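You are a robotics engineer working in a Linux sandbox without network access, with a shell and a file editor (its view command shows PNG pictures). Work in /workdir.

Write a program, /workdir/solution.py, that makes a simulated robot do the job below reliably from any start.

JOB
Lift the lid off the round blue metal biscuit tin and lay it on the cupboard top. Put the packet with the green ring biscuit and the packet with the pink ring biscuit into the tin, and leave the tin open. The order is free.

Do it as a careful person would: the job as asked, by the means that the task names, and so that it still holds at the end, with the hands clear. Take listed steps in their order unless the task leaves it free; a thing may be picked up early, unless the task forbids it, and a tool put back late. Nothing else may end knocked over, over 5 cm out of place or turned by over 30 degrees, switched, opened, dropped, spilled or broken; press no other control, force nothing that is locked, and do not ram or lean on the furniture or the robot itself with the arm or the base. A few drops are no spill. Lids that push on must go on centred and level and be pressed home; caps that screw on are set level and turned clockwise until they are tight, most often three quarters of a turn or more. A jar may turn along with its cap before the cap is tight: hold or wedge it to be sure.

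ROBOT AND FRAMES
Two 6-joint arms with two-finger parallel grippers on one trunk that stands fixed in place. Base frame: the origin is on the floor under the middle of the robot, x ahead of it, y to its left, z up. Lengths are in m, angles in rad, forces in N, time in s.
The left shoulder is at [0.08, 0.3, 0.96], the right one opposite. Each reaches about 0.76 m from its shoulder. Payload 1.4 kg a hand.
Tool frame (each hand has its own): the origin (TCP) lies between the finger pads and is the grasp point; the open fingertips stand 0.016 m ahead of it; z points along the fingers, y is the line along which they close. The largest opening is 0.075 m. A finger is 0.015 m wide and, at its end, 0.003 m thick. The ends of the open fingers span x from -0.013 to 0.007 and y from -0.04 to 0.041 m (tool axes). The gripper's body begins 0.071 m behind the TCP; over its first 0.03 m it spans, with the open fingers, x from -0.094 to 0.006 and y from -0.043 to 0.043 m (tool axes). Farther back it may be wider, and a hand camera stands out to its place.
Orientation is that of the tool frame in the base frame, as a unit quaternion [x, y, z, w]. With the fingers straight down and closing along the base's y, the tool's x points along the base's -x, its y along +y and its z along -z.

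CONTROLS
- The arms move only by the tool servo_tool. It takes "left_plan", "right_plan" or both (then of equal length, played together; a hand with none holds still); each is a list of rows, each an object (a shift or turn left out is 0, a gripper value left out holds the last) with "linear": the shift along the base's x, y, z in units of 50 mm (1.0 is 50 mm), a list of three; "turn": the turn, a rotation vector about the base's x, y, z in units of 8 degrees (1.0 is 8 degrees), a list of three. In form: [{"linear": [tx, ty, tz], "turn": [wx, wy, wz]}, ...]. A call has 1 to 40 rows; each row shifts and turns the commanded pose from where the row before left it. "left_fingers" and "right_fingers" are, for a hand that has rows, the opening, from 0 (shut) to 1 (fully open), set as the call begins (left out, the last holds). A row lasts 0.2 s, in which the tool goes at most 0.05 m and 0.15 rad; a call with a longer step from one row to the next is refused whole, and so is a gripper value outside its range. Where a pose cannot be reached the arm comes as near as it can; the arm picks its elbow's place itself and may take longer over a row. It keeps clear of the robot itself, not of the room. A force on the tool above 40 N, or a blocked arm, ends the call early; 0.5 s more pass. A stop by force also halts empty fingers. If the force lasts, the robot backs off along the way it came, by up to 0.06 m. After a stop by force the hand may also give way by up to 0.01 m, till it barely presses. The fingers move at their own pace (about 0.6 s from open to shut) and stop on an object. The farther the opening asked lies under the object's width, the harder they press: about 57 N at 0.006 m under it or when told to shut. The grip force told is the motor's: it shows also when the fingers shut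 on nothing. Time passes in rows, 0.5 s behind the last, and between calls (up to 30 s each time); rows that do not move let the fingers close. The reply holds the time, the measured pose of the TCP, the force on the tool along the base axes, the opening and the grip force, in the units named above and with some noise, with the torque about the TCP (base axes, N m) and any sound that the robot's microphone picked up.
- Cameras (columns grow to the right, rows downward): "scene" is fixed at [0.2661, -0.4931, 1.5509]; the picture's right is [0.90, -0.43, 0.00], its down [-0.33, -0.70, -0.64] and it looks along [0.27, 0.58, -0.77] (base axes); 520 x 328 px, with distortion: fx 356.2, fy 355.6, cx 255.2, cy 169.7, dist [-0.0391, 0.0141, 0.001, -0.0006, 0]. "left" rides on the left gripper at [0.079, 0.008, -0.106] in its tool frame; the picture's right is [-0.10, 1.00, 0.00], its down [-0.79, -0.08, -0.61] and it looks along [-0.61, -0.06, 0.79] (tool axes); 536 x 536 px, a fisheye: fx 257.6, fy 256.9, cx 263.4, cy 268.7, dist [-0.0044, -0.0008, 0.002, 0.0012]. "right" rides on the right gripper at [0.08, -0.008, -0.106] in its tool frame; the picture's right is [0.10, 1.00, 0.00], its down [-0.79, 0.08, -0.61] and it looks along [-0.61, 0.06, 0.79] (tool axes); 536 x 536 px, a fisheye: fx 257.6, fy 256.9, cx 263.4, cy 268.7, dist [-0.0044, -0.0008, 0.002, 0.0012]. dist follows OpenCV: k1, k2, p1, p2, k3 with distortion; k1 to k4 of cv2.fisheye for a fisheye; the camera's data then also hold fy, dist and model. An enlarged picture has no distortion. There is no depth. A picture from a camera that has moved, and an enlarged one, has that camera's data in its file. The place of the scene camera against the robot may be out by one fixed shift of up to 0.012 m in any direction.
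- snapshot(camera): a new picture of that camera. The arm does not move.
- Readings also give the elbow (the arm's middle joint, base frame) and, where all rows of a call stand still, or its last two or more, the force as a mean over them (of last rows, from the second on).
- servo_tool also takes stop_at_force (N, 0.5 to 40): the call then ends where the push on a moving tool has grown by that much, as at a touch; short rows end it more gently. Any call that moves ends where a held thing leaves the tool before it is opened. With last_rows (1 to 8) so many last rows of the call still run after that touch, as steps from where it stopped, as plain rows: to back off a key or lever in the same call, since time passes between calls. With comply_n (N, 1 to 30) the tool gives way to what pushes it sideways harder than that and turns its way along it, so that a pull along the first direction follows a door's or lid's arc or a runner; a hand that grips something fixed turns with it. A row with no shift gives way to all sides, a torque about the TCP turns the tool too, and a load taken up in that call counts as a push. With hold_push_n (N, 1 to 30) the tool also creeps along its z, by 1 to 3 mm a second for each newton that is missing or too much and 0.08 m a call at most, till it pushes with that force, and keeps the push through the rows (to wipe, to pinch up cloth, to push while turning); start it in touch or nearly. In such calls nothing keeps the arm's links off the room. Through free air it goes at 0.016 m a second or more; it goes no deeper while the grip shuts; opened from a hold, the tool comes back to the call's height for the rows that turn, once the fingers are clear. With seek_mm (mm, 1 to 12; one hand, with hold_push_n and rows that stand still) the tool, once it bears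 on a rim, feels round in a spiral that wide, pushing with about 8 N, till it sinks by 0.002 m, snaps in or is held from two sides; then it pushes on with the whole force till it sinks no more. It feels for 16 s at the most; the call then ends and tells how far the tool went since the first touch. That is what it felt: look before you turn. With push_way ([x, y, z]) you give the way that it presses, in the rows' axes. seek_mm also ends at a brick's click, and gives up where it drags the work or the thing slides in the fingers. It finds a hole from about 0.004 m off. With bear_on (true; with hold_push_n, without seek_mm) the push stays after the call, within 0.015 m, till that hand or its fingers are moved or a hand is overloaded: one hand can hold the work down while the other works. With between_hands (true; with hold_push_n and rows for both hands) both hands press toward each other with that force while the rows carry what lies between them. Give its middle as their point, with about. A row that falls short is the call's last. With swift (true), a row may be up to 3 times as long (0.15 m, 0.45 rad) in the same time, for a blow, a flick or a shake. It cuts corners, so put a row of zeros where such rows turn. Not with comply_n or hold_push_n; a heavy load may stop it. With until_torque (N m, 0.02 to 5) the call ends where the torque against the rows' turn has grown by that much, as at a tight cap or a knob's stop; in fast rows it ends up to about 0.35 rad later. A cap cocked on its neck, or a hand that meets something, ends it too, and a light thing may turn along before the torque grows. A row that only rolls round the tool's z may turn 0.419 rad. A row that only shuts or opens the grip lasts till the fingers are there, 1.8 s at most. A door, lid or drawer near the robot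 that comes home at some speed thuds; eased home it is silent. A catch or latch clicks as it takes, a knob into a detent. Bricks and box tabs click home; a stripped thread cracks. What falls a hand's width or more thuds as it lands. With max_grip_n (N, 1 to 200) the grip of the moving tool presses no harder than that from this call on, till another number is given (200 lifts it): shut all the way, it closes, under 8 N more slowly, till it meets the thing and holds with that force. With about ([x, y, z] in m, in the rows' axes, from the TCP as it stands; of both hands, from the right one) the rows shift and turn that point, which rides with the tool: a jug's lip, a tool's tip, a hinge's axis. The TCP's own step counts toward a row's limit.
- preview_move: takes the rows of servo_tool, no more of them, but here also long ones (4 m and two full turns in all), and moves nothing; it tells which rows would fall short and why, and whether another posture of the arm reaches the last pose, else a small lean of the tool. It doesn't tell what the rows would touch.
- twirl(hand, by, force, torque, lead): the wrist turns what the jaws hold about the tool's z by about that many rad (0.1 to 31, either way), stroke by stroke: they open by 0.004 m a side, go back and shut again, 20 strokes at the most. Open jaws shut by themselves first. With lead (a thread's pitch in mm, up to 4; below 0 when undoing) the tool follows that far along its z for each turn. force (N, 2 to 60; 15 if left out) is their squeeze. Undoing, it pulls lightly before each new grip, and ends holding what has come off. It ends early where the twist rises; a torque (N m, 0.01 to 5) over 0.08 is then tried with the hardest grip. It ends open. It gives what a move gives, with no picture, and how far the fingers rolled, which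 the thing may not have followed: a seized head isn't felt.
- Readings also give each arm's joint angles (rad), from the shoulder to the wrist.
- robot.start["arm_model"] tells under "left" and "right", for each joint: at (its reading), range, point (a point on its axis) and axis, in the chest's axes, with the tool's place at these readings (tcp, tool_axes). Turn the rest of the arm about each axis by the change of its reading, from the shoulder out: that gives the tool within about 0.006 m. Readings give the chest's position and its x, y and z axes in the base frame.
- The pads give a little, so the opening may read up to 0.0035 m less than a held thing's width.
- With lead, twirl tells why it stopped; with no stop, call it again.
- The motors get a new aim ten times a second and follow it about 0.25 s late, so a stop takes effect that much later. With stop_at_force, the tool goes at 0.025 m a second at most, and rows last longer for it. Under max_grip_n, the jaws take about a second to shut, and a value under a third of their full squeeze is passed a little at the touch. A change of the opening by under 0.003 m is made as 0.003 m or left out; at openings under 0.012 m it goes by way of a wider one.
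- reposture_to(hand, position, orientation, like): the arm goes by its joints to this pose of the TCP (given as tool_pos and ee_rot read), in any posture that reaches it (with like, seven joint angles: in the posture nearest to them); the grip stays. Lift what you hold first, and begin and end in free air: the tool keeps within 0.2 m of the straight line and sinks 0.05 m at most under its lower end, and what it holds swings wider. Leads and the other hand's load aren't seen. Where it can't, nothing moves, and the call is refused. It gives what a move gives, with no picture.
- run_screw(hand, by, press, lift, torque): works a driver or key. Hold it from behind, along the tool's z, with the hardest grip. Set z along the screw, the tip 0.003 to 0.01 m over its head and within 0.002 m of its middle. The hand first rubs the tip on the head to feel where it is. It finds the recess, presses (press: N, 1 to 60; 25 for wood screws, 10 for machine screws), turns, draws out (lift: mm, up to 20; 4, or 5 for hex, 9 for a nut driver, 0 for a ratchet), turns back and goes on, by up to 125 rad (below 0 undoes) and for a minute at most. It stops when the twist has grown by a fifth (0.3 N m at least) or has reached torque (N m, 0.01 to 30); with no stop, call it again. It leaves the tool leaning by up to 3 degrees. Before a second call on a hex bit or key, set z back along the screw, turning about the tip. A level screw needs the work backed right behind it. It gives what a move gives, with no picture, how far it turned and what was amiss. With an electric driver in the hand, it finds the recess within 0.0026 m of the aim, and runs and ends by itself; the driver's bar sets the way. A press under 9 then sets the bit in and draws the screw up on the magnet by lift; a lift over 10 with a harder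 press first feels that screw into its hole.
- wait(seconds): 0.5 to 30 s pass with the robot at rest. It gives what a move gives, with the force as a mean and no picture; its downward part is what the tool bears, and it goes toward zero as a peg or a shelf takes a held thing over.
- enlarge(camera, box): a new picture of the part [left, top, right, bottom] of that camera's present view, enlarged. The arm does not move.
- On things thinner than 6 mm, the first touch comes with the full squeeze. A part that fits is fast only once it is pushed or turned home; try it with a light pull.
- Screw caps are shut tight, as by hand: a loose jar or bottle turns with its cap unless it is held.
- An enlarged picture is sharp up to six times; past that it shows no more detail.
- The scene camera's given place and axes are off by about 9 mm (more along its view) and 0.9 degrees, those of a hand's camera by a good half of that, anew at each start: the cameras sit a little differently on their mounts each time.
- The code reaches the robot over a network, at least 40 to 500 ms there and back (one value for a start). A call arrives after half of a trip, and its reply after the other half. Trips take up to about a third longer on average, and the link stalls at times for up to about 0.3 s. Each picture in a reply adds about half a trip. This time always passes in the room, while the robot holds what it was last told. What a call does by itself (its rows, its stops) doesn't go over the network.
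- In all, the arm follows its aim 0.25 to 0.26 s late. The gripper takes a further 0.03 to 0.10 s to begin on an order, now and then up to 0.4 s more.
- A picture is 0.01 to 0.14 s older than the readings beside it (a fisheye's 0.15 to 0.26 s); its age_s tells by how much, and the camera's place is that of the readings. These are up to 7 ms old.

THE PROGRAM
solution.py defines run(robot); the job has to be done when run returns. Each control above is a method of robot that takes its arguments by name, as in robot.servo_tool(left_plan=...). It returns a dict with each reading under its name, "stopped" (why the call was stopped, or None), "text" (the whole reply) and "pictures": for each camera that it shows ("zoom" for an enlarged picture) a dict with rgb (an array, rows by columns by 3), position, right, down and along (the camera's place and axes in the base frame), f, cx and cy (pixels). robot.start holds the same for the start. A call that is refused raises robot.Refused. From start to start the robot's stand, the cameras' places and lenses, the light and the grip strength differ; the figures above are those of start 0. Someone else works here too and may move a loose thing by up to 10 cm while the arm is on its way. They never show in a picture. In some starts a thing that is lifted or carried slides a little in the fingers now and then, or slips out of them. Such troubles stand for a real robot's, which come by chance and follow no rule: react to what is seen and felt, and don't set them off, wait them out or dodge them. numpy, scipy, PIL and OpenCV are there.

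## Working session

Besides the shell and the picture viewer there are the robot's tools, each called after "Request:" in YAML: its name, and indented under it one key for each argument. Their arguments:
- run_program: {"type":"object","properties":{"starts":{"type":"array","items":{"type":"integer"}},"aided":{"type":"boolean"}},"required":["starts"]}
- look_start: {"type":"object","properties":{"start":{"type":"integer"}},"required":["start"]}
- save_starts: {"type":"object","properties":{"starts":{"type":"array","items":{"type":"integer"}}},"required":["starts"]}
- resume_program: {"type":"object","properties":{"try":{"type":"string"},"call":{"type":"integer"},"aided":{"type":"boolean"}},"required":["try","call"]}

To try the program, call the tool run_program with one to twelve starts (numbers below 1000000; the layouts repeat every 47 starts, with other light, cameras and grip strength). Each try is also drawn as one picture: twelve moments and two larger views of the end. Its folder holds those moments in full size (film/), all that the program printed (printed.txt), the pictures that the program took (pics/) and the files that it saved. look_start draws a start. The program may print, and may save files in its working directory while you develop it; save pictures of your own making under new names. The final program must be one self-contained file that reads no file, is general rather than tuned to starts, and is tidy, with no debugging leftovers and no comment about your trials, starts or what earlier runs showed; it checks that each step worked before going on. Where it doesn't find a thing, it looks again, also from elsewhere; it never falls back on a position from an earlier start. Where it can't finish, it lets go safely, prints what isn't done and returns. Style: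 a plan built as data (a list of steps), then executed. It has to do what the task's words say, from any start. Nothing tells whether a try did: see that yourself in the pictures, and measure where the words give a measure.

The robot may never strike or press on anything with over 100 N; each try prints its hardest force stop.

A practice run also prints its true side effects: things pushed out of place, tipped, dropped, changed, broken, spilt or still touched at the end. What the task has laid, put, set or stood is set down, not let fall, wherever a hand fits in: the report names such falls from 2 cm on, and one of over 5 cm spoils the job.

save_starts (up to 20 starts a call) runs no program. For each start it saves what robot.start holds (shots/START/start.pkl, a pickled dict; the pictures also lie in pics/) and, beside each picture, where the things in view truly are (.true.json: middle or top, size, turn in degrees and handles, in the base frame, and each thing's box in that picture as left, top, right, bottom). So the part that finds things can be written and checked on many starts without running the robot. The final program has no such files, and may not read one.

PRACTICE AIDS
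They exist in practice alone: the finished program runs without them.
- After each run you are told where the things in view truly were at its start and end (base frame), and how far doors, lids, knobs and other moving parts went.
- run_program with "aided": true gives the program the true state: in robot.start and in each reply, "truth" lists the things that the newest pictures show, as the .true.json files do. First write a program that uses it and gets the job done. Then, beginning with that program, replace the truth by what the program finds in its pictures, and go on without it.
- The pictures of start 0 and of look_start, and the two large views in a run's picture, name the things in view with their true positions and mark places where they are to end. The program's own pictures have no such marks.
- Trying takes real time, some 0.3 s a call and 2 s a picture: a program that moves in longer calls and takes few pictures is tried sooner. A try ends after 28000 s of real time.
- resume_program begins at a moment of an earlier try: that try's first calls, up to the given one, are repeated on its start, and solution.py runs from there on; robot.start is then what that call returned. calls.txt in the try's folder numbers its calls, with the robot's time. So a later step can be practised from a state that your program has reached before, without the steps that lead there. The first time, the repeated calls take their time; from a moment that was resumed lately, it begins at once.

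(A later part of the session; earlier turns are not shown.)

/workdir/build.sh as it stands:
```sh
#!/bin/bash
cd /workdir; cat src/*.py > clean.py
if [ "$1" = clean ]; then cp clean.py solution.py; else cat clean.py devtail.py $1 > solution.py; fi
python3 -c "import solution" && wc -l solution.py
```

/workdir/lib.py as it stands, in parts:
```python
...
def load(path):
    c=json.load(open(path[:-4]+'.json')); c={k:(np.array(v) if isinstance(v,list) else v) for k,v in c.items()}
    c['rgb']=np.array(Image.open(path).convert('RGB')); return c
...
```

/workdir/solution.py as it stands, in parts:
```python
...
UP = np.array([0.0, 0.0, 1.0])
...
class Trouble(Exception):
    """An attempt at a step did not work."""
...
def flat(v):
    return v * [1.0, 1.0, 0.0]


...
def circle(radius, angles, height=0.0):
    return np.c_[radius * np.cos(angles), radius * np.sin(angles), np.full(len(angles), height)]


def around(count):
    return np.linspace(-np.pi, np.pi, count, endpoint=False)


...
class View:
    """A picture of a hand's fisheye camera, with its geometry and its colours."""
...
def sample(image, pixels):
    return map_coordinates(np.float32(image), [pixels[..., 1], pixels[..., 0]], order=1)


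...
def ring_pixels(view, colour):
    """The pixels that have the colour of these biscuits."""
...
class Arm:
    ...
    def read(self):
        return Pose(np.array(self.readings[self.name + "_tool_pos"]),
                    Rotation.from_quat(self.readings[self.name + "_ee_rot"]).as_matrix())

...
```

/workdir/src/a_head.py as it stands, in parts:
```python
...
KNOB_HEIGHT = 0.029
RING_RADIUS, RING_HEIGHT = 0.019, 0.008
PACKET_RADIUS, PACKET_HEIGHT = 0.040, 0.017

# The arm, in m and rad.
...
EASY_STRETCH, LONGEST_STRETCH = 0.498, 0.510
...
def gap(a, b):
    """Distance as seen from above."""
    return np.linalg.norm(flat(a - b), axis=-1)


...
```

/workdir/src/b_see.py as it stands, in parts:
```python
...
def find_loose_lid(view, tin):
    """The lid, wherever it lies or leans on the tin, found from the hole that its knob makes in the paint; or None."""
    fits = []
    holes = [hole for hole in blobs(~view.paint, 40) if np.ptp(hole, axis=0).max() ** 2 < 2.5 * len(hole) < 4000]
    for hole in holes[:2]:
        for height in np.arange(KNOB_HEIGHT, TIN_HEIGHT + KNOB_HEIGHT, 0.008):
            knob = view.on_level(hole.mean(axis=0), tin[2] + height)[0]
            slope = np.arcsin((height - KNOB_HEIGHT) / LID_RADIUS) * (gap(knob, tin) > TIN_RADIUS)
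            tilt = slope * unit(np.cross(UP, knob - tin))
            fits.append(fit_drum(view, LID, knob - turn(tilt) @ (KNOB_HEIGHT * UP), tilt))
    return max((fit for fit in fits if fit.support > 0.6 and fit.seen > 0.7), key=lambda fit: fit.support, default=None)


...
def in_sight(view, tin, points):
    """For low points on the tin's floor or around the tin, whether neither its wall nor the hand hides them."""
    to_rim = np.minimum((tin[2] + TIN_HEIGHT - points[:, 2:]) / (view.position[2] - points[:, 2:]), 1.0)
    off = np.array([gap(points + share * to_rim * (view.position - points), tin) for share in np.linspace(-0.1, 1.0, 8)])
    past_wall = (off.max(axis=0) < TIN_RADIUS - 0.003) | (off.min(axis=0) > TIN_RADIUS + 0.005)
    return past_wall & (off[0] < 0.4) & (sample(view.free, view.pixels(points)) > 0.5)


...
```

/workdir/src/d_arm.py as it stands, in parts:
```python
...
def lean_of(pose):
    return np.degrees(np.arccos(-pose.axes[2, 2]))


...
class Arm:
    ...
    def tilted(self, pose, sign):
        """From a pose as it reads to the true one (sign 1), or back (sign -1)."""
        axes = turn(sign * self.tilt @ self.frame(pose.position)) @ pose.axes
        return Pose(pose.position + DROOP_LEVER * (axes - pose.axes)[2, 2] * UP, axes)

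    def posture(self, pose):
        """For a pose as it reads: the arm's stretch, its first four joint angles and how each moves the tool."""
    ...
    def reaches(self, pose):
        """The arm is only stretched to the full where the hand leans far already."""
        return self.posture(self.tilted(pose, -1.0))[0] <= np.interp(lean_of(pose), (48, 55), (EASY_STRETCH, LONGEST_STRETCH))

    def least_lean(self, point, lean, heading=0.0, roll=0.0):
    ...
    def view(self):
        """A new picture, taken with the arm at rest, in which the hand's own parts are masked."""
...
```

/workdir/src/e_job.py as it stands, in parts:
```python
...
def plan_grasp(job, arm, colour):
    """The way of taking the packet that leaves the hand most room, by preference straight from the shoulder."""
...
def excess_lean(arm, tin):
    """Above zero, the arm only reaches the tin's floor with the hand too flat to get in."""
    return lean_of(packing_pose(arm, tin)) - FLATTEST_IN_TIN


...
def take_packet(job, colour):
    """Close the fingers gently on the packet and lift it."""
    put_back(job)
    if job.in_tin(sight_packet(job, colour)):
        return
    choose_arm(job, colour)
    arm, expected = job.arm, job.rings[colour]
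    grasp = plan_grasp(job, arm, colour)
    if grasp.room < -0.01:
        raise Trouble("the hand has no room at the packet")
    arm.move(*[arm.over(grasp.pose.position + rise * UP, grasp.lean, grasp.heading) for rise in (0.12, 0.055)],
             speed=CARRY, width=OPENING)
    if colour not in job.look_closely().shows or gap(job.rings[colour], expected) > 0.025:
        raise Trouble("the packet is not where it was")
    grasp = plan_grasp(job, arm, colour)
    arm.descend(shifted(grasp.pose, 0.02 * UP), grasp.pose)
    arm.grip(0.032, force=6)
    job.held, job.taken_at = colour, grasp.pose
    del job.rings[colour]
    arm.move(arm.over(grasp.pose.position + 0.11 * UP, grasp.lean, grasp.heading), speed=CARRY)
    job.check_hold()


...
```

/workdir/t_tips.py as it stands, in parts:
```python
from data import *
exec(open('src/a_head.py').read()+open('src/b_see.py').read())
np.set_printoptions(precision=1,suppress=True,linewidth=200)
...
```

```bash
cd /workdir && python3 - <<'EOF'
import re
p='src/e_job.py'
s=open(p).read()
old='''        raise Trouble("the packet is not where it was")
    grasp = plan_grasp(job, arm, colour)
'''
new='''        raise Trouble("the packet is not where it was")
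    if excess_lean(arm, job.tin) > 2:
        raise Trouble("the tin is out of reach")
    grasp = plan_grasp(job, arm, colour)
'''
assert s.count(old)==1
open(p,'w').write(s.replace(old,new))
EOF
./build.sh clean
python3 -m pyflakes solution.py 2>&1 | head
python3 - <<'EOF'
import ast,re
src=open('/workdir/solution.py').read()
tree=ast.parse(src)
names=[]
for n in ast.walk(tree):
    if isinstance(n,(ast.FunctionDef,ast.ClassDef)): names.append(n.name)
for n in tree.body:
    if isinstance(n,ast.Assign):
        for t in n.targets:
            for m in ast.walk(t):
                if isinstance(m,ast.Name): names.append(m.id)
for n in sorted(set(names)):
    if len(re.findall(r'\b'+n+r'\b',src))<2: print("unused",n)
print(max(len(l) for l in src.splitlines()))
for i,l in enumerate(src.splitlines()):
    if l.startswith('# ---'): print(i, repr(src.splitlines()[i-2]), repr(src.splitlines()[i-1]), repr(src.splitlines()[i-3])[:30])
EOF
grep -n -i -E "truth|open\(|debug|trial|earlier|start[0-9]|imwrite|pickle|print\(" solution.py; awk 'length>120 {print FNR": "length}' solution.py
```

```text
1096 solution.py
python3.13: No module named pyflakes
unused PACKET_RADIUS
unused run
126
83 '' '' '    return np.stack(np.meshgr
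347 '    return spot if whole and on_wood else None' '' '    on_wood = sample(view.woo
616 '' '' ''
776 '' '' '        self.arm.grip(width)'
880 '' '' '    job.search("the lid", lam
1027 '' '' '        job.get_clear()'
1081:            print("Could not %s: %s" % (name, trouble))
1096:        print("Not done:", step.name)
318: 121
377: 121
450: 126
753: 123
```

```bash
cd /workdir && python3 - <<'EOF'
def sub(p, old, new):
    s=open(p).read()
    assert s.count(old)==1, (p, old, s.count(old))
    open(p,'w').write(s.replace(old,new))
sub('src/a_head.py','''RING_RADIUS, RING_HEIGHT = 0.019, 0.008
PACKET_RADIUS, PACKET_HEIGHT = 0.040, 0.017
''','''RING_RADIUS, RING_HEIGHT, PACKET_HEIGHT = 0.019, 0.008, 0.017
''')
sub('src/b_see.py','''    return max((fit for fit in fits if fit.support > 0.6 and fit.seen > 0.7), key=lambda fit: fit.support, default=None)
''','''    fits = [fit for fit in fits if fit.support > 0.6 and fit.seen > 0.7]
    return max(fits, key=lambda fit: fit.support, default=None)
''')
sub('src/b_see.py','''    off = np.array([gap(points + share * to_rim * (view.position - points), tin) for share in np.linspace(-0.1, 1.0, 8)])
''','''    sight = to_rim * (view.position - points)
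    off = np.array([gap(points + share * sight, tin) for share in np.linspace(-0.1, 1.0, 8)])
''')
sub('src/d_arm.py','''        return self.posture(self.tilted(pose, -1.0))[0] <= np.interp(lean_of(pose), (48, 55), (EASY_STRETCH, LONGEST_STRETCH))
''','''        longest = np.interp(lean_of(pose), (48, 55), (EASY_STRETCH, LONGEST_STRETCH))
        return self.posture(self.tilted(pose, -1.0))[0] <= longest
''')
import glob
files=sorted(glob.glob('src/*.py'))
for i,p in enumerate(files):
    s=open(p).read().strip('\n')
    open(p,'w').write(s+('\n\n\n' if i<len(files)-1 else '\n'))
EOF
./build.sh clean; awk 'length>120 {print FNR": "$0}' solution.py; grep -n -B3 '^# -----' solution.py | head -50
```

```text
1098 solution.py
379:         boxes.append((((outer[1] + inner[1]) / 2, width / 2, inner[0]), (inner[2], width / 2 + inner[3], outer[0]), 0.0))
755:                 points += [flat(spot) + circle(radius, around(12), self.table + PACKET_HEIGHT) for radius in (0.01, 0.022)]
80-    return np.stack(np.meshgrid(xs, ys, zs, indexing="ij"), axis=-1).reshape(-1, 3)
81-
82-
83:# ---------------------------------------------------------------- pictures
--
347-    return spot if whole and on_wood else None
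348-
349-
350:# ---------------------------------------------------------------- arms
--
616-            self.out = False
617-
618-
619:# ---------------------------------------------------------------- what is where
--
776-        self.arm.grip(width)
777-
778-
779:# ---------------------------------------------------------------- the lid
--
880-    job.search("the lid", lambda view: thing in view.shows, job.before(spot))
881-
882-
883:# ---------------------------------------------------------------- the packets
--
1027-        job.get_clear()
1028-
1029-
1030:# ---------------------------------------------------------------- the plan
```

```bash
cd /workdir && python3 - <<'EOF'
def sub(p, old, new):
    s=open(p).read()
    assert s.count(old)==1, (p, old, s.count(old))
    open(p,'w').write(s.replace(old,new))
sub('src/d_arm.py','''        boxes.append((((outer[1] + inner[1]) / 2, width / 2, inner[0]), (inner[2], width / 2 + inner[3], outer[0]), 0.0))
''','''        back = (outer[1] + inner[1]) / 2
        boxes.append(((back, width / 2, inner[0]), (inner[2], width / 2 + inner[3], outer[0]), 0.0))
''')
sub('src/e_job.py','''                points += [flat(spot) + circle(radius, around(12), self.table + PACKET_HEIGHT) for radius in (0.01, 0.022)]
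''','''                top = flat(spot) + (self.table + PACKET_HEIGHT) * UP
                points += [top + circle(radius, around(12)) for radius in (0.01, 0.022)]
''')
EOF
./build.sh clean; awk 'length>120 {print FNR": "$0}' solution.py; tail -30 solution.py; md5sum solution.py
python3 - <<'EOF'
import random
random.seed(2024)
print(random.sample(range(1000,1000000),36))
EOF
```

```text
1100 solution.py
    """After a failed attempt, get clear of the things and see whether the hand still holds what it took."""
    job.get_clear()
    if job.held:
        job.check_hold()


def run(robot):
    job = Job(robot)

    def attempt(name, act, *arguments):
        try:
            act(job, *arguments)
            return True
        except (Trouble, robot.Refused) as trouble:
            print("Could not %s: %s" % (name, trouble))
            return False

    attempts_left = dict.fromkeys(PLAN, ATTEMPTS)
    while True:
        step = next((step for step in undone(job) if attempts_left[step] and step.ready(job, step.thing)), None)
        if step is None:
            break
        attempts_left[step] -= 1
        if not attempt(step.name, step.act, step.thing):
            attempt("keep hold and get clear", recover)
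    if not attempt("set down what the hand holds", put_back):
        attempt("let go", Job.let_go, OPENING)
    attempt("draw the hand back", Job.withdraw)
    for step in undone(job):
        print("Not done:", step.name)
66344d7f298d289cf96c99785eb2be14  solution.py
[493925, 191532, 764640, 607446, 319506, 210926, 931399, 759660, 431009, 794999, 752424, 796476, 279104, 560080, 258075, 668049, 853053, 771957, 523506, 372376, 437073, 553944, 764110, 646557, 229722, 325564, 571249, 739260, 347280, 545578, 79299, 767886, 812989, 910223, 217407, 723702]
```

Request:
run_program:
  starts: [493925,191532,764640,607446,319506,210926,931399,759660,431009,794999,752424,796476]
  aided: false

```text
start 493925: the program ran to its end; ended at 143 s after 62 calls; force stops 0; side effects: none; picture: runs/033_start493925/film.png
truly, at the start (base frame, m): biscuit tin middle [0.68, 0.0, 0.842], turned 0.0 degrees; sample packet middle [0.57, 0.13, 0.809], turned 0.0 degrees; sample packet middle [0.535, 0.04, 0.809], turned 0.0 degrees; four-ring packet middle [0.6, -0.18, 0.807], turned 0.0 degrees; lid middle [0.68, 0.0, 0.888], turned 0.0 degrees
truly, at the end (base frame, m): biscuit tin middle [0.671, 0.008, 0.842], turned 0.0 degrees; sample packet middle [0.684, 0.018, 0.815]; sample packet middle [0.648, -0.031, 0.814]; four-ring packet middle [0.6, -0.18, 0.807], turned 0.0 degrees; lid middle [0.686, 0.301, 0.817], turned 24.0 degrees
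truly, parts that move: right stock cupboard door turns from 0 (shut) to 108 (open) degrees: 0 at the start, 0 to 0 on the way, 0 at the end; left stock cupboard door turns from 0 (shut) to 108 (open) degrees: 0 at the start, 0 to 0 on the way, 0 at the end

start 191532: the program ran to its end; ended at 139 s after 63 calls; force stops 0; side effects: none; picture: runs/033_start191532/film.png
truly, at the start (base frame, m): biscuit tin middle [0.68, 0.05, 0.842], turned 0.0 degrees; sample packet middle [0.57, 0.18, 0.809], turned 0.0 degrees; sample packet middle [0.535, 0.09, 0.809], turned 0.0 degrees; four-ring packet middle [0.6, -0.13, 0.807], turned 0.0 degrees; lid middle [0.68, 0.05, 0.888], turned 0.0 degrees
truly, at the end (base frame, m): biscuit tin middle [0.675, 0.052, 0.842], turned 0.0 degrees; sample packet middle [0.688, 0.063, 0.816]; sample packet middle [0.663, 0.012, 0.814]; four-ring packet middle [0.6, -0.13, 0.807], turned 0.0 degrees; lid middle [0.693, 0.339, 0.817], turned 25.0 degrees
truly, parts that move: left stock cupboard door turns from 0 (shut) to 108 (open) degrees: 0 at the start, 0 to 0 on the way, 0 at the end; right stock cupboard door turns from 0 (shut) to 108 (open) degrees: 0 at the start, 0 to 0 on the way, 0 at the end

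start 764640: the program ran to its end; ended at 142 s after 62 calls; force stops 0; side effects: none; picture: runs/033_start764640/film.png
truly, at the start (base frame, m): biscuit tin middle [0.68, 0.0, 0.842], turned 0.0 degrees; sample packet middle [0.57, 0.13, 0.809], turned 0.0 degrees; sample packet middle [0.535, 0.04, 0.809], turned 0.0 degrees; four-ring packet middle [0.6, -0.18, 0.807], turned 0.0 degrees; lid middle [0.68, 0.0, 0.888], turned 0.0 degrees
truly, at the end (base frame, m): biscuit tin middle [0.677, 0.004, 0.842], turned -2.0 degrees; sample packet middle [0.692, 0.019, 0.815]; sample packet middle [0.667, -0.042, 0.814]; four-ring packet middle [0.6, -0.18, 0.807], turned 0.0 degrees; lid middle [0.694, 0.303, 0.817], turned 26.0 degrees
truly, parts that move: left stock cupboard door turns from 0 (shut) to 108 (open) degrees: 0 at the start, 0 to 0 on the way, 0 at the end; right stock cupboard door turns from 0 (shut) to 108 (open) degrees: 0 at the start, 0 to 0 on the way, 0 at the end

start 607446: the program ran to its end; ended at 175 s after 71 calls; force stops 0; side effects: none; picture: runs/033_start607446/film.png
truly, at the start (base frame, m): biscuit tin middle [0.68, -0.05, 0.842], turned 0.0 degrees; sample packet middle [0.57, 0.08, 0.809], turned 0.0 degrees; sample packet middle [0.535, -0.01, 0.809], turned 0.0 degrees; four-ring packet middle [0.6, -0.23, 0.807], turned 0.0 degrees; lid middle [0.68, -0.05, 0.888], turned 0.0 degrees
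truly, at the end (base frame, m): biscuit tin middle [0.677, -0.054, 0.842], turned 0.0 degrees; sample packet middle [0.678, -0.076, 0.813]; sample packet middle [0.665, -0.012, 0.815]; four-ring packet middle [0.6, -0.23, 0.807], turned 0.0 degrees; lid middle [0.693, 0.245, 0.817], turned 24.0 degrees
truly, parts that move: left stock cupboard door turns from 0 (shut) to 108 (open) degrees: 0 at the start, 0 to 0 on the way, 0 at the end; right stock cupboard door turns from 0 (shut) to 108 (open) degrees: 0 at the start, 0 to 0 on the way, 0 at the end

start 319506: the program ran to its end; ended at 142 s after 68 calls; force stops 0; side effects: none; picture: runs/033_start319506/film.png
truly, at the start (base frame, m): biscuit tin middle [0.68, -0.05, 0.842], turned 0.0 degrees; sample packet middle [0.57, 0.08, 0.809], turned 0.0 degrees; sample packet middle [0.535, -0.01, 0.809], turned 0.0 degrees; four-ring packet middle [0.6, -0.23, 0.807], turned 0.0 degrees; lid middle [0.68, -0.05, 0.888], turned 0.0 degrees
truly, at the end (base frame, m): biscuit tin middle [0.675, -0.054, 0.842], turned 0.0 degrees; sample packet middle [0.679, -0.07, 0.815]; sample packet middle [0.668, -0.013, 0.814]; four-ring packet middle [0.6, -0.23, 0.807], turned 0.0 degrees; lid middle [0.688, 0.25, 0.817], turned 25.0 degrees
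truly, parts that move: right stock cupboard door turns from 0 (shut) to 108 (open) degrees: 0 at the start, 0 to 0 on the way, 0 at the end; left stock cupboard door turns from 0 (shut) to 108 (open) degrees: 0 at the start, 0 to 0 on the way, 0 at the end

start 210926: the program ran to its end; ended at 204 s after 92 calls; force stops 0; side effects: none; picture: runs/033_start210926/film.png
truly, at the start (base frame, m): biscuit tin middle [0.68, 0.0, 0.842], turned 0.0 degrees; sample packet middle [0.57, 0.13, 0.809], turned 0.0 degrees; sample packet middle [0.535, 0.04, 0.809], turned 0.0 degrees; four-ring packet middle [0.6, -0.18, 0.807], turned 0.0 degrees; lid middle [0.68, 0.0, 0.888], turned 0.0 degrees
truly, at the end (base frame, m): biscuit tin middle [0.673, 0.008, 0.842], turned 6.0 degrees; sample packet middle [0.683, 0.012, 0.815]; sample packet middle [0.656, -0.041, 0.814]; four-ring packet middle [0.6, -0.18, 0.807], turned 0.0 degrees; lid middle [0.688, 0.298, 0.817], turned 27.0 degrees
truly, parts that move: left stock cupboard door turns from 0 (shut) to 108 (open) degrees: 0 at the start, 0 to 0 on the way, 0 at the end; right stock cupboard door turns from 0 (shut) to 108 (open) degrees: 0 at the start, 0 to 0 on the way, 0 at the end
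Could not pick up the pink packet: the tin is not where it was

start 931399: the program ran to its end; ended at 155 s after 78 calls; force stops 0; side effects: none; picture: runs/033_start931399/film.png
truly, at the start (base frame, m): biscuit tin middle [0.68, -0.05, 0.842], turned 0.0 degrees; sample packet middle [0.57, 0.08, 0.809], turned 0.0 degrees; sample packet middle [0.535, -0.01, 0.809], turned 0.0 degrees; four-ring packet middle [0.6, -0.23, 0.807], turned 0.0 degrees; lid middle [0.68, -0.05, 0.888], turned 0.0 degrees
truly, at the end (base frame, m): biscuit tin middle [0.675, -0.053, 0.842], turned -2.0 degrees; sample packet middle [0.679, -0.066, 0.815]; sample packet middle [0.655, -0.015, 0.814]; four-ring packet middle [0.6, -0.23, 0.807], turned 0.0 degrees; lid middle [0.688, 0.251, 0.817], turned 25.0 degrees
truly, parts that move: right stock cupboard door turns from 0 (shut) to 108 (open) degrees: 0 at the start, 0 to 0 on the way, 0 at the end; left stock cupboard door turns from 0 (shut) to 108 (open) degrees: 0 at the start, 0 to 0 on the way, 0 at the end

start 759660: the program ran to its end; ended at 156 s after 61 calls; force stops 0; side effects: none; picture: runs/033_start759660/film.png
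truly, at the start (base frame, m): biscuit tin middle [0.68, 0.0, 0.842], turned 0.0 degrees; sample packet middle [0.57, 0.13, 0.809], turned 0.0 degrees; sample packet middle [0.535, 0.04, 0.809], turned 0.0 degrees; four-ring packet middle [0.6, -0.18, 0.807], turned 0.0 degrees; lid middle [0.68, 0.0, 0.888], turned 0.0 degrees
truly, at the end (base frame, m): biscuit tin middle [0.676, 0.002, 0.842], turned -1.0 degrees; sample packet middle [0.687, 0.009, 0.816]; sample packet middle [0.658, -0.039, 0.814]; four-ring packet middle [0.6, -0.18, 0.807], turned 0.0 degrees; lid middle [0.692, 0.294, 0.817], turned 26.0 degrees
truly, parts that move: left stock cupboard door turns from 0 (shut) to 108 (open) degrees: 0 at the start, 0 to 0 on the way, 0 at the end; right stock cupboard door turns from 0 (shut) to 108 (open) degrees: 0 at the start, 0 to 0 on the way, 0 at the end

start 431009: the program ran to its end; ended at 128 s after 62 calls; force stops 0; side effects: none; picture: runs/033_start431009/film.png
truly, at the start (base frame, m): biscuit tin middle [0.68, 0.05, 0.842], turned 0.0 degrees; sample packet middle [0.57, 0.18, 0.809], turned 0.0 degrees; sample packet middle [0.535, 0.09, 0.809], turned 0.0 degrees; four-ring packet middle [0.6, -0.13, 0.807], turned 0.0 degrees; lid middle [0.68, 0.05, 0.888], turned 0.0 degrees
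truly, at the end (base frame, m): biscuit tin middle [0.678, 0.054, 0.842], turned 0.0 degrees; sample packet middle [0.684, 0.072, 0.814]; sample packet middle [0.654, 0.011, 0.814]; four-ring packet middle [0.6, -0.13, 0.807], turned 0.0 degrees; lid middle [0.694, 0.343, 0.817], turned 27.0 degrees
truly, parts that move: left stock cupboard door turns from 0 (shut) to 108 (open) degrees: 0 at the start, 0 to 0 on the way, 0 at the end; right stock cupboard door turns from 0 (shut) to 108 (open) degrees: 0 at the start, 0 to 0 on the way, 0 at the end

start 794999: the program ran to its end; ended at 159 s after 62 calls; force stops 0; side effects: none; picture: runs/033_start794999/film.png
truly, at the start (base frame, m): biscuit tin middle [0.68, 0.0, 0.842], turned 0.0 degrees; sample packet middle [0.57, 0.13, 0.809], turned 0.0 degrees; sample packet middle [0.535, 0.04, 0.809], turned 0.0 degrees; four-ring packet middle [0.6, -0.18, 0.807], turned 0.0 degrees; lid middle [0.68, 0.0, 0.888], turned 0.0 degrees
truly, at the end (base frame, m): biscuit tin middle [0.677, 0.004, 0.842], turned -1.0 degrees; sample packet middle [0.682, 0.012, 0.817]; sample packet middle [0.658, -0.037, 0.814]; four-ring packet middle [0.6, -0.18, 0.807], turned 0.0 degrees; lid middle [0.687, 0.302, 0.817], turned 26.0 degrees
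truly, parts that move: left stock cupboard door turns from 0 (shut) to 108 (open) degrees: 0 at the start, 0 to 0 on the way, 0 at the end; right stock cupboard door turns from 0 (shut) to 108 (open) degrees: 0 at the start, 0 to 0 on the way, 0 at the end

start 752424: the program ran to its end; ended at 168 s after 77 calls; force stops 0; side effects: none; picture: runs/033_start752424/film.png
truly, at the start (base frame, m): biscuit tin middle [0.68, 0.05, 0.842], turned 0.0 degrees; sample packet middle [0.57, 0.18, 0.809], turned 0.0 degrees; sample packet middle [0.535, 0.09, 0.809], turned 0.0 degrees; four-ring packet middle [0.6, -0.13, 0.807], turned 0.0 degrees; lid middle [0.68, 0.05, 0.888], turned 0.0 degrees
truly, at the end (base frame, m): biscuit tin middle [0.677, 0.053, 0.842], turned 0.0 degrees; sample packet middle [0.682, 0.061, 0.815]; sample packet middle [0.664, 0.007, 0.814]; four-ring packet middle [0.6, -0.13, 0.807], turned 0.0 degrees; lid middle [0.694, 0.356, 0.817], turned 27.0 degrees
truly, parts that move: left stock cupboard door turns from 0 (shut) to 108 (open) degrees: 0 at the start, 0 to 0 on the way, 0 at the end; right stock cupboard door turns from 0 (shut) to 108 (open) degrees: 0 at the start, 0 to 0 on the way, 0 at the end

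start 796476: the program ran to its end; ended at 185 s after 80 calls; force stops 0; side effects: none; picture: runs/033_start796476/film.png
truly, at the start (base frame, m): biscuit tin middle [0.68, 0.0, 0.842], turned 0.0 degrees; sample packet middle [0.57, 0.13, 0.809], turned 0.0 degrees; sample packet middle [0.535, 0.04, 0.809], turned 0.0 degrees; four-ring packet middle [0.6, -0.18, 0.807], turned 0.0 degrees; lid middle [0.68, 0.0, 0.888], turned 0.0 degrees
truly, at the end (base frame, m): biscuit tin middle [0.675, 0.002, 0.842], turned 0.0 degrees; sample packet middle [0.689, 0.016, 0.815]; sample packet middle [0.67, -0.048, 0.814]; four-ring packet middle [0.6, -0.18, 0.807], turned 0.0 degrees; lid middle [0.68, 0.308, 0.817], turned 27.0 degrees
truly, parts that move: left stock cupboard door turns from 0 (shut) to 108 (open) degrees: 0 at the start, 0 to 0 on the way, 0 at the end; right stock cupboard door turns from 0 (shut) to 108 (open) degrees: 0 at the start, 0 to 0 on the way, 0 at the end
Could not pick up the pink packet: the tin is out of reach
```

View /workdir/runs/033_start210926/film.png

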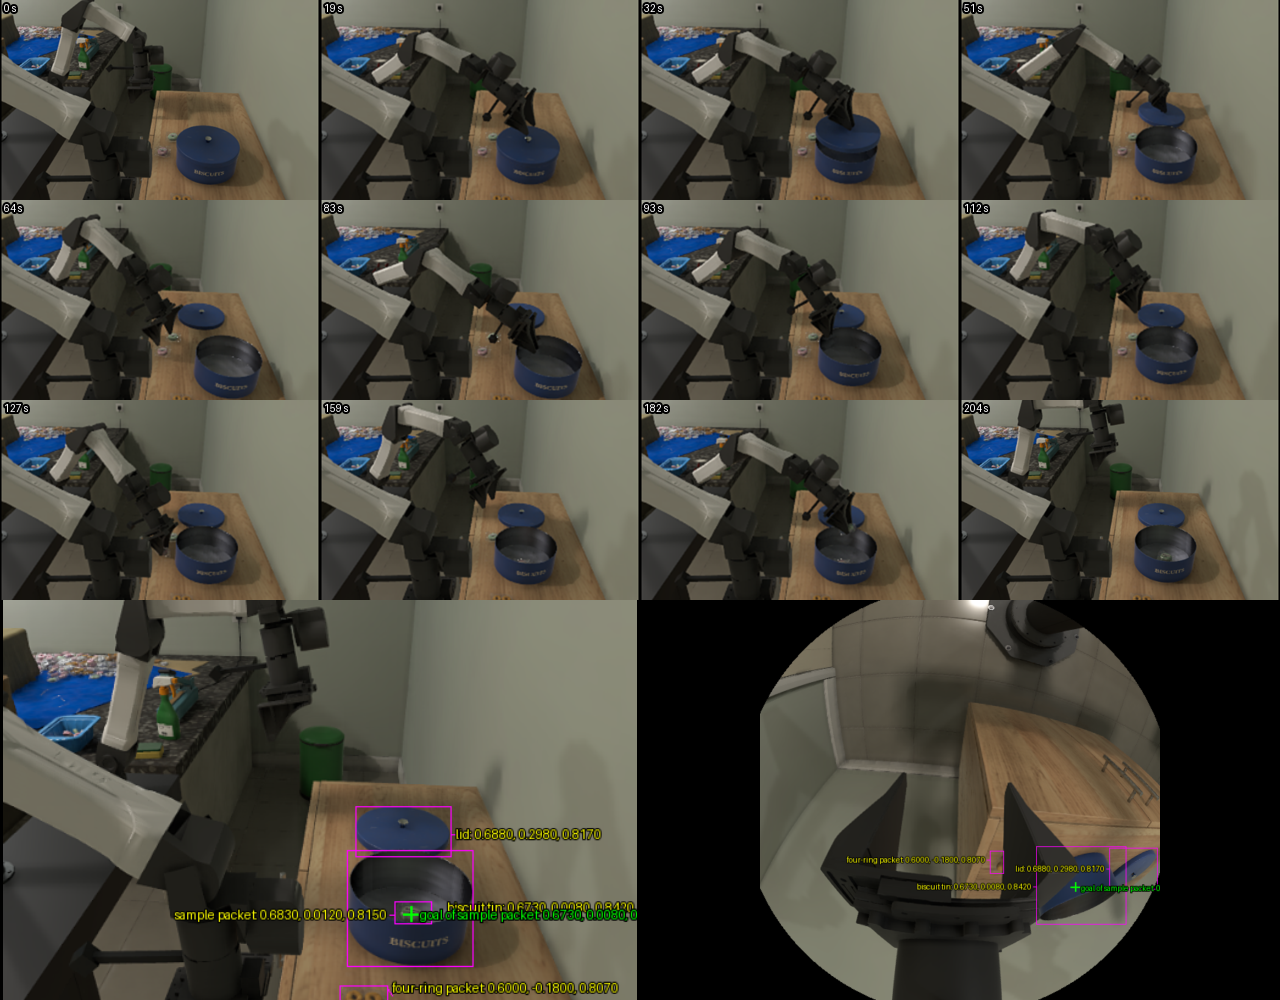

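View /workdir/runs/033_start796476/film.png

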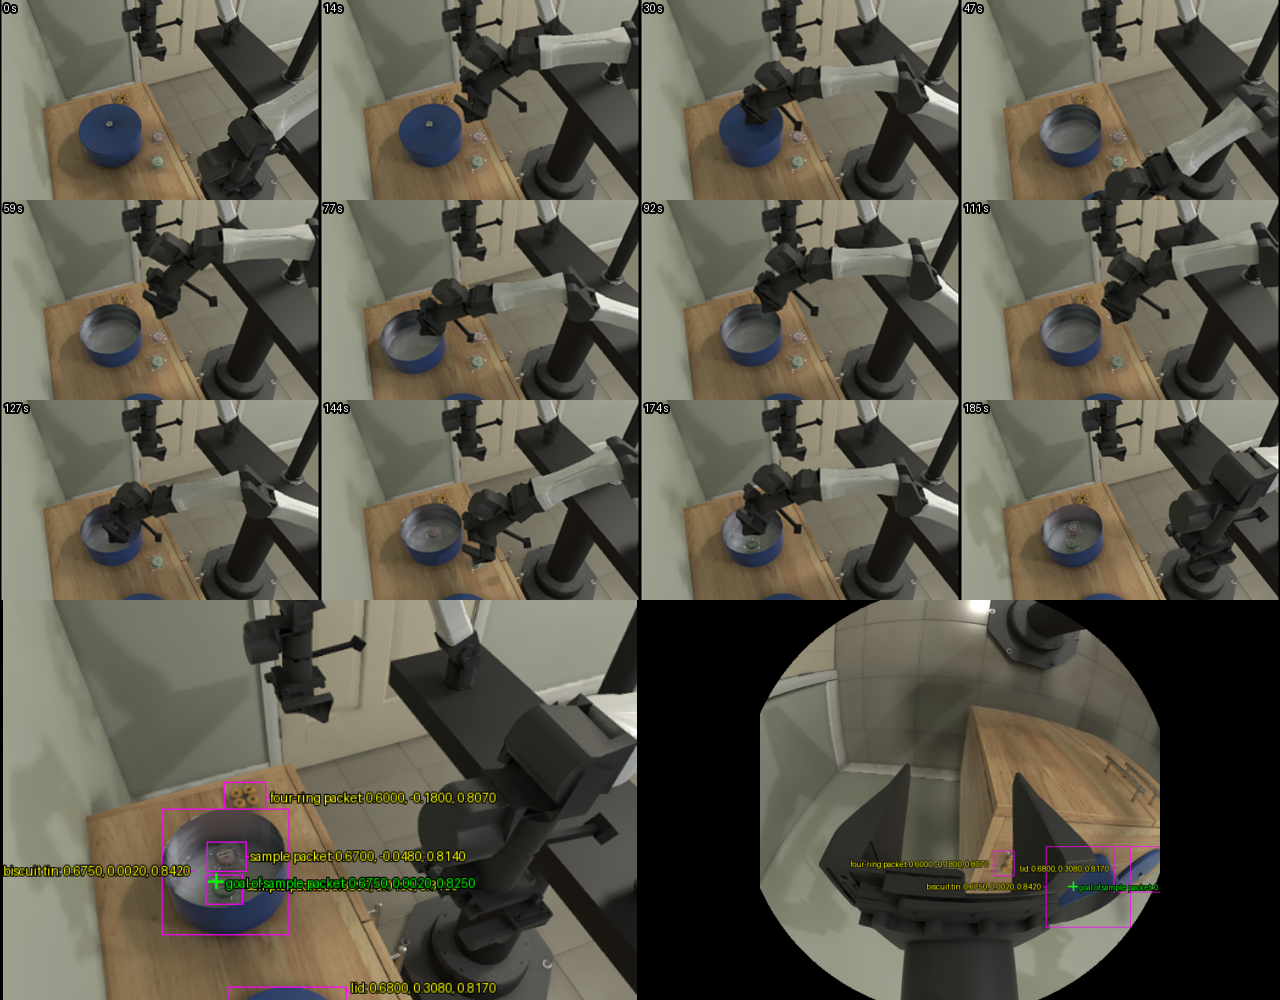

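```bash
cd /workdir/runs && for d in 033_*; do echo "$d: $(awk '{for(i=1;i<=NF;i++) if ($i ~ /^(servo_tool|snapshot|wait)/){split($i,a,/[^a-z_]/); c[a[1]]++; break}} END{for(k in c) printf "%s=%d ", k, c[k]}' $d/calls.txt) | $(cat $d/printed.txt | tr '\n' ';')"; done; head -30 033_start931399/calls.txt; ls 033_start931399
```

```text
033_start191532: snapshot=17 servo_tool=46  | 
033_start210926: wait=2 snapshot=24 servo_tool=66  | Could not pick up the pink packet: the tin is not where it was;
033_start319506: snapshot=19 servo_tool=49  | 
033_start431009: snapshot=17 servo_tool=45  | 
033_start493925: snapshot=17 servo_tool=45  | 
033_start607446: wait=1 snapshot=20 servo_tool=50  | 
033_start752424: snapshot=24 servo_tool=53  | 
033_start759660: snapshot=17 servo_tool=44  | 
033_start764640: snapshot=17 servo_tool=45  | 
033_start794999: snapshot=17 servo_tool=45  | 
033_start796476: snapshot=22 servo_tool=58  | Could not pick up the pink packet: the tin is out of reach;
033_start931399: wait=5 snapshot=24 servo_tool=49  | 
1 3.0 s servo_tool
2 4.9 s servo_tool
3 5.0 s snapshot
4 9.1 s servo_tool
5 9.2 s snapshot
6 12.9 s servo_tool
7 13.0 s snapshot
8 18.2 s servo_tool
9 18.4 s snapshot
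10 21.3 s servo_tool
11 22.7 s servo_tool
12 23.8 s servo_tool
13 27.4 s servo_tool
14 35.0 s servo_tool
15 38.1 s servo_tool
16 39.4 s servo_tool
17 40.9 s servo_tool
18 42.5 s servo_tool
19 43.9 s servo_tool
20 45.0 s servo_tool
21 46.6 s servo_tool
22 48.8 s servo_tool
23 49.0 s snapshot
24 52.6 s servo_tool
25 52.7 s snapshot
26 56.9 s servo_tool
27 59.9 s servo_tool
28 61.8 s servo_tool
29 61.9 s snapshot
30 63.6 s wait
calls.txt
film
film.png
pics
printed.txt
solution.py
```

View /workdir/runs/033_start752424/film.png

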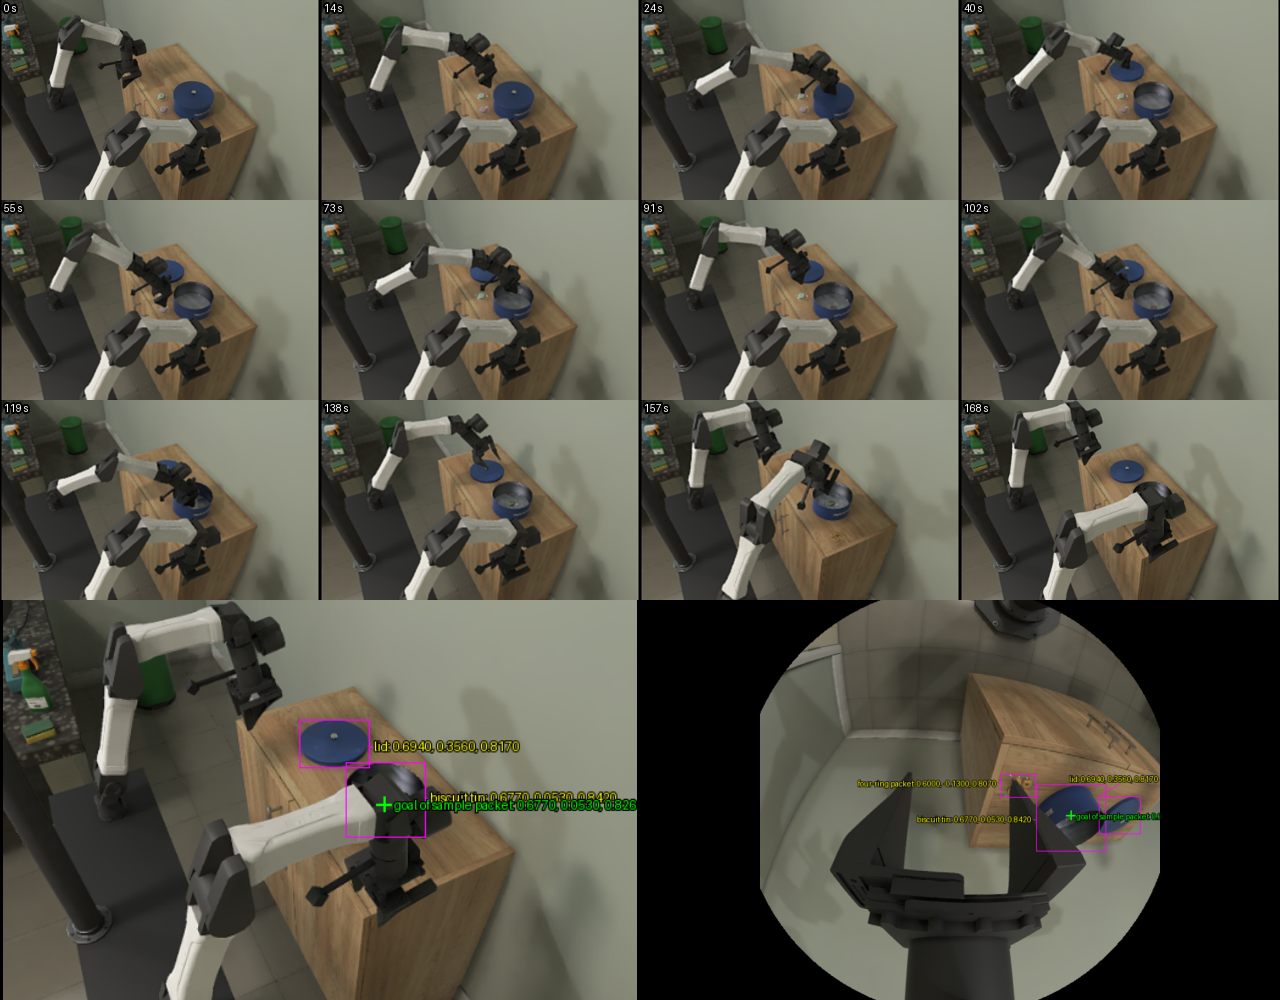

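```bash
cd /workdir && python3 - <<'EOF'
import glob,cv2,numpy as np,os
for s in (752424,931399,607446,319506):
    fs=sorted(glob.glob(f'runs/033_start{s}/pics/*.png')+glob.glob(f'runs/033_start{s}/pics/*.jpg'))
    fs=[f for f in fs if not os.path.basename(f).startswith('000')]
    ims=[]
    for f in fs:
        im=cv2.resize(cv2.imread(f),(260,260)); cv2.putText(im,os.path.basename(f)[:9],(2,12),0,0.45,(0,255,255),1); ims.append(im)
    while len(ims)%6: ims.append(np.zeros_like(ims[0]))
    cv2.imwrite(f'/tmp/sheet_{s}.png',np.vstack([np.hstack(ims[i:i+6]) for i in range(0,len(ims),6)]))
    print(s,len(fs))
EOF
```

```text
752424 24
931399 24
607446 20
319506 19
```

View /tmp/sheet_752424.png

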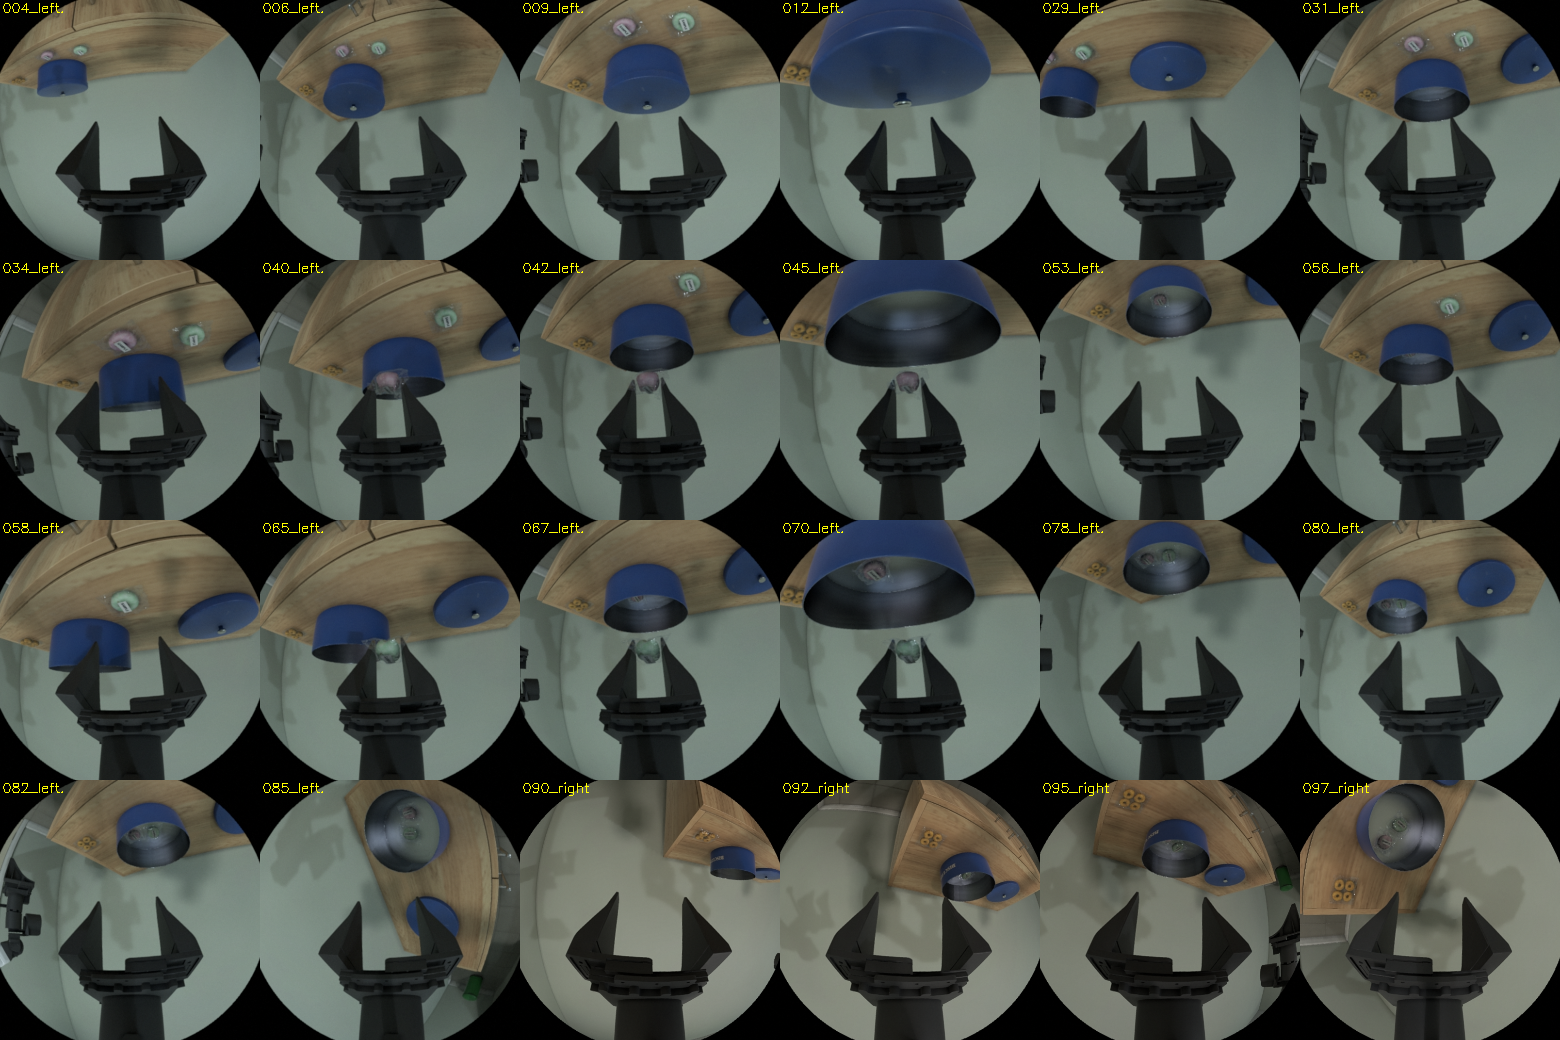

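View /tmp/sheet_931399.png

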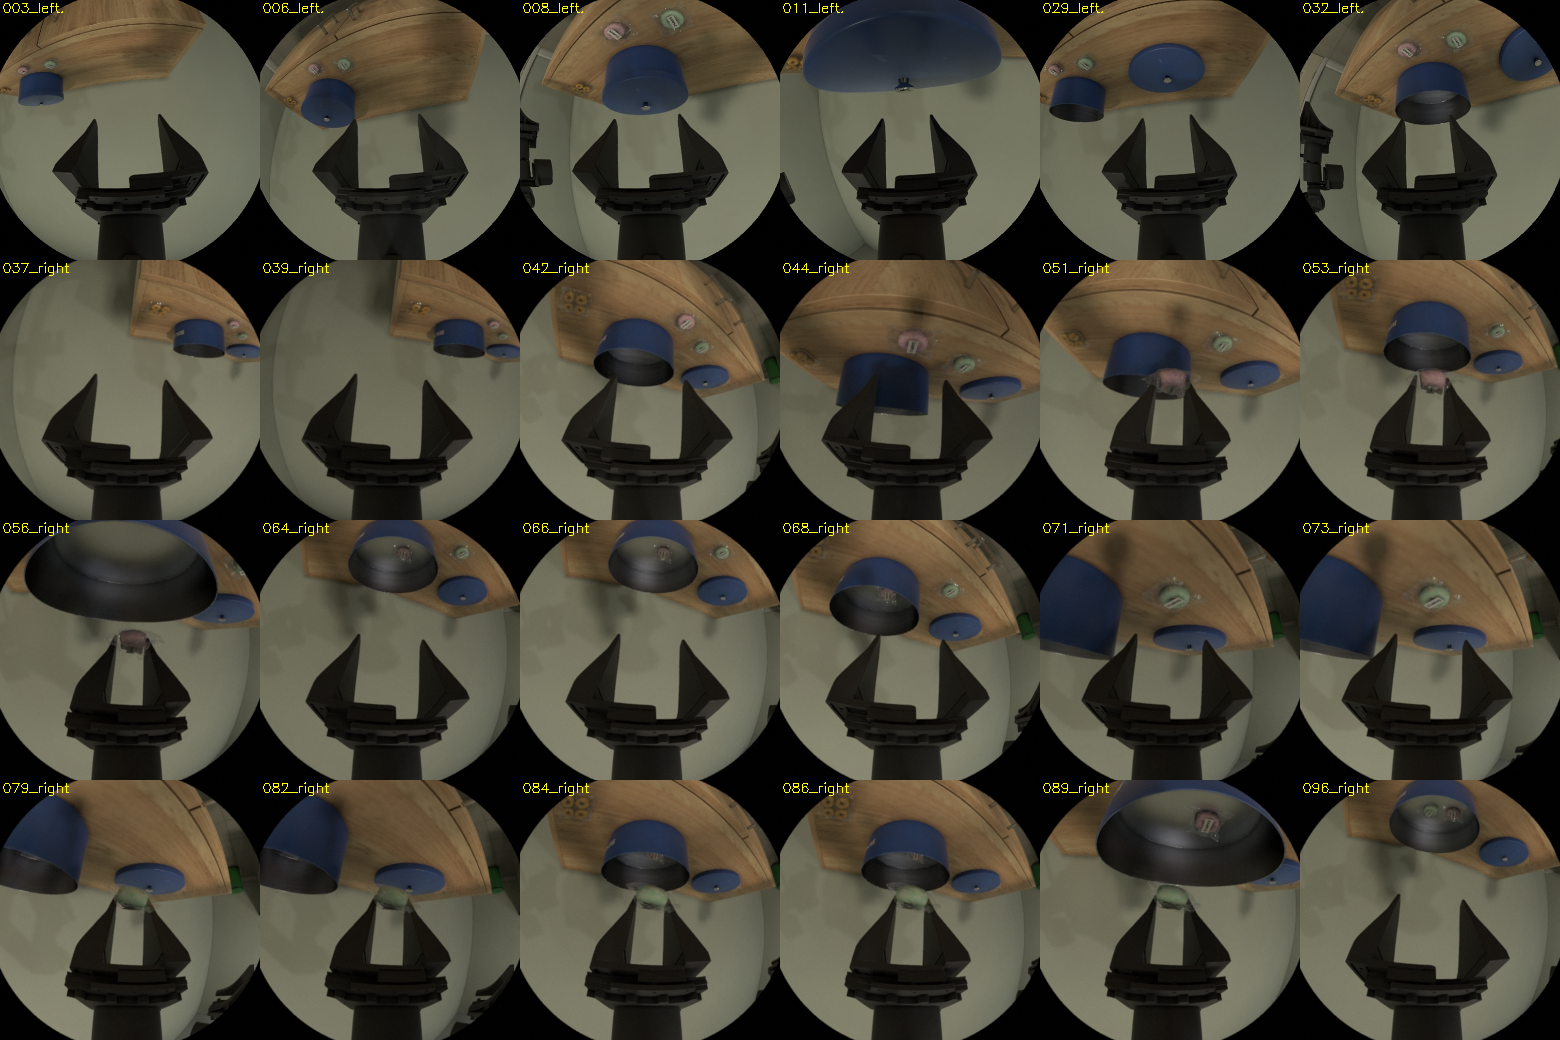

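```bash
cd /workdir && cat runs/033_start752424/pics/078_left*.json | head -c 700; echo; python3 - <<'EOF'
import json,glob,cv2,numpy as np
import solution as S
tiles=[]
for n in ('053_left','078_left','082_left','085_left','095_right','097_right'):
    f=[g for g in glob.glob(f'runs/033_start752424/pics/{n}*') if not g.endswith('.json')][0]
    j=json.load(open([g for g in glob.glob(f'runs/033_start752424/pics/{n}*.json') if 'true' not in g][0]))
    j['rgb']=cv2.imread(f)[...,::-1]
    j.setdefault('f',j.get('fx'))
    v=S.View(j)
    im=cv2.imread(f); out=im.copy()
    for c,col in (('green',(0,255,0)),('pink',(255,0,255))):
        p=S.ring_pixels(v,c); out[p[:,1],p[:,0]]=(0.5*out[p[:,1],p[:,0]]+0.5*np.array(col))
    cx,cy={'053_left':(266,85),'078_left':(260,85),'082_left':(315,110),'085_left':(305,105),'095_right':(280,140),'097_right':(210,90)}[n]
    crop=lambda a: cv2.resize(a[max(cy-80,0):max(cy-80,0)+160,cx-80:cx+80],(260,260),interpolation=cv2.INTER_CUBIC)
    tiles.append(np.vstack([crop(np.clip(im*1.8,0,255).astype(np.uint8)),crop(out)]))
cv2.imwrite('/tmp/g.png',np.hstack(tiles))
EOF
```

```text
{"position": [0.4698, 0.1414, 1.074], "right": [0.4362, 0.8988, 0.0446], "down": [0.0316, -0.0648, 0.9974], "along": [0.8993, -0.4337, -0.0566], "f": 257.6, "cx": 263.4, "cy": 268.7, "fy": 256.9, "dist": [-0.0044, -0.0008, 0.002, 0.0012], "model": "fisheye", "age_s": 0.242}
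```

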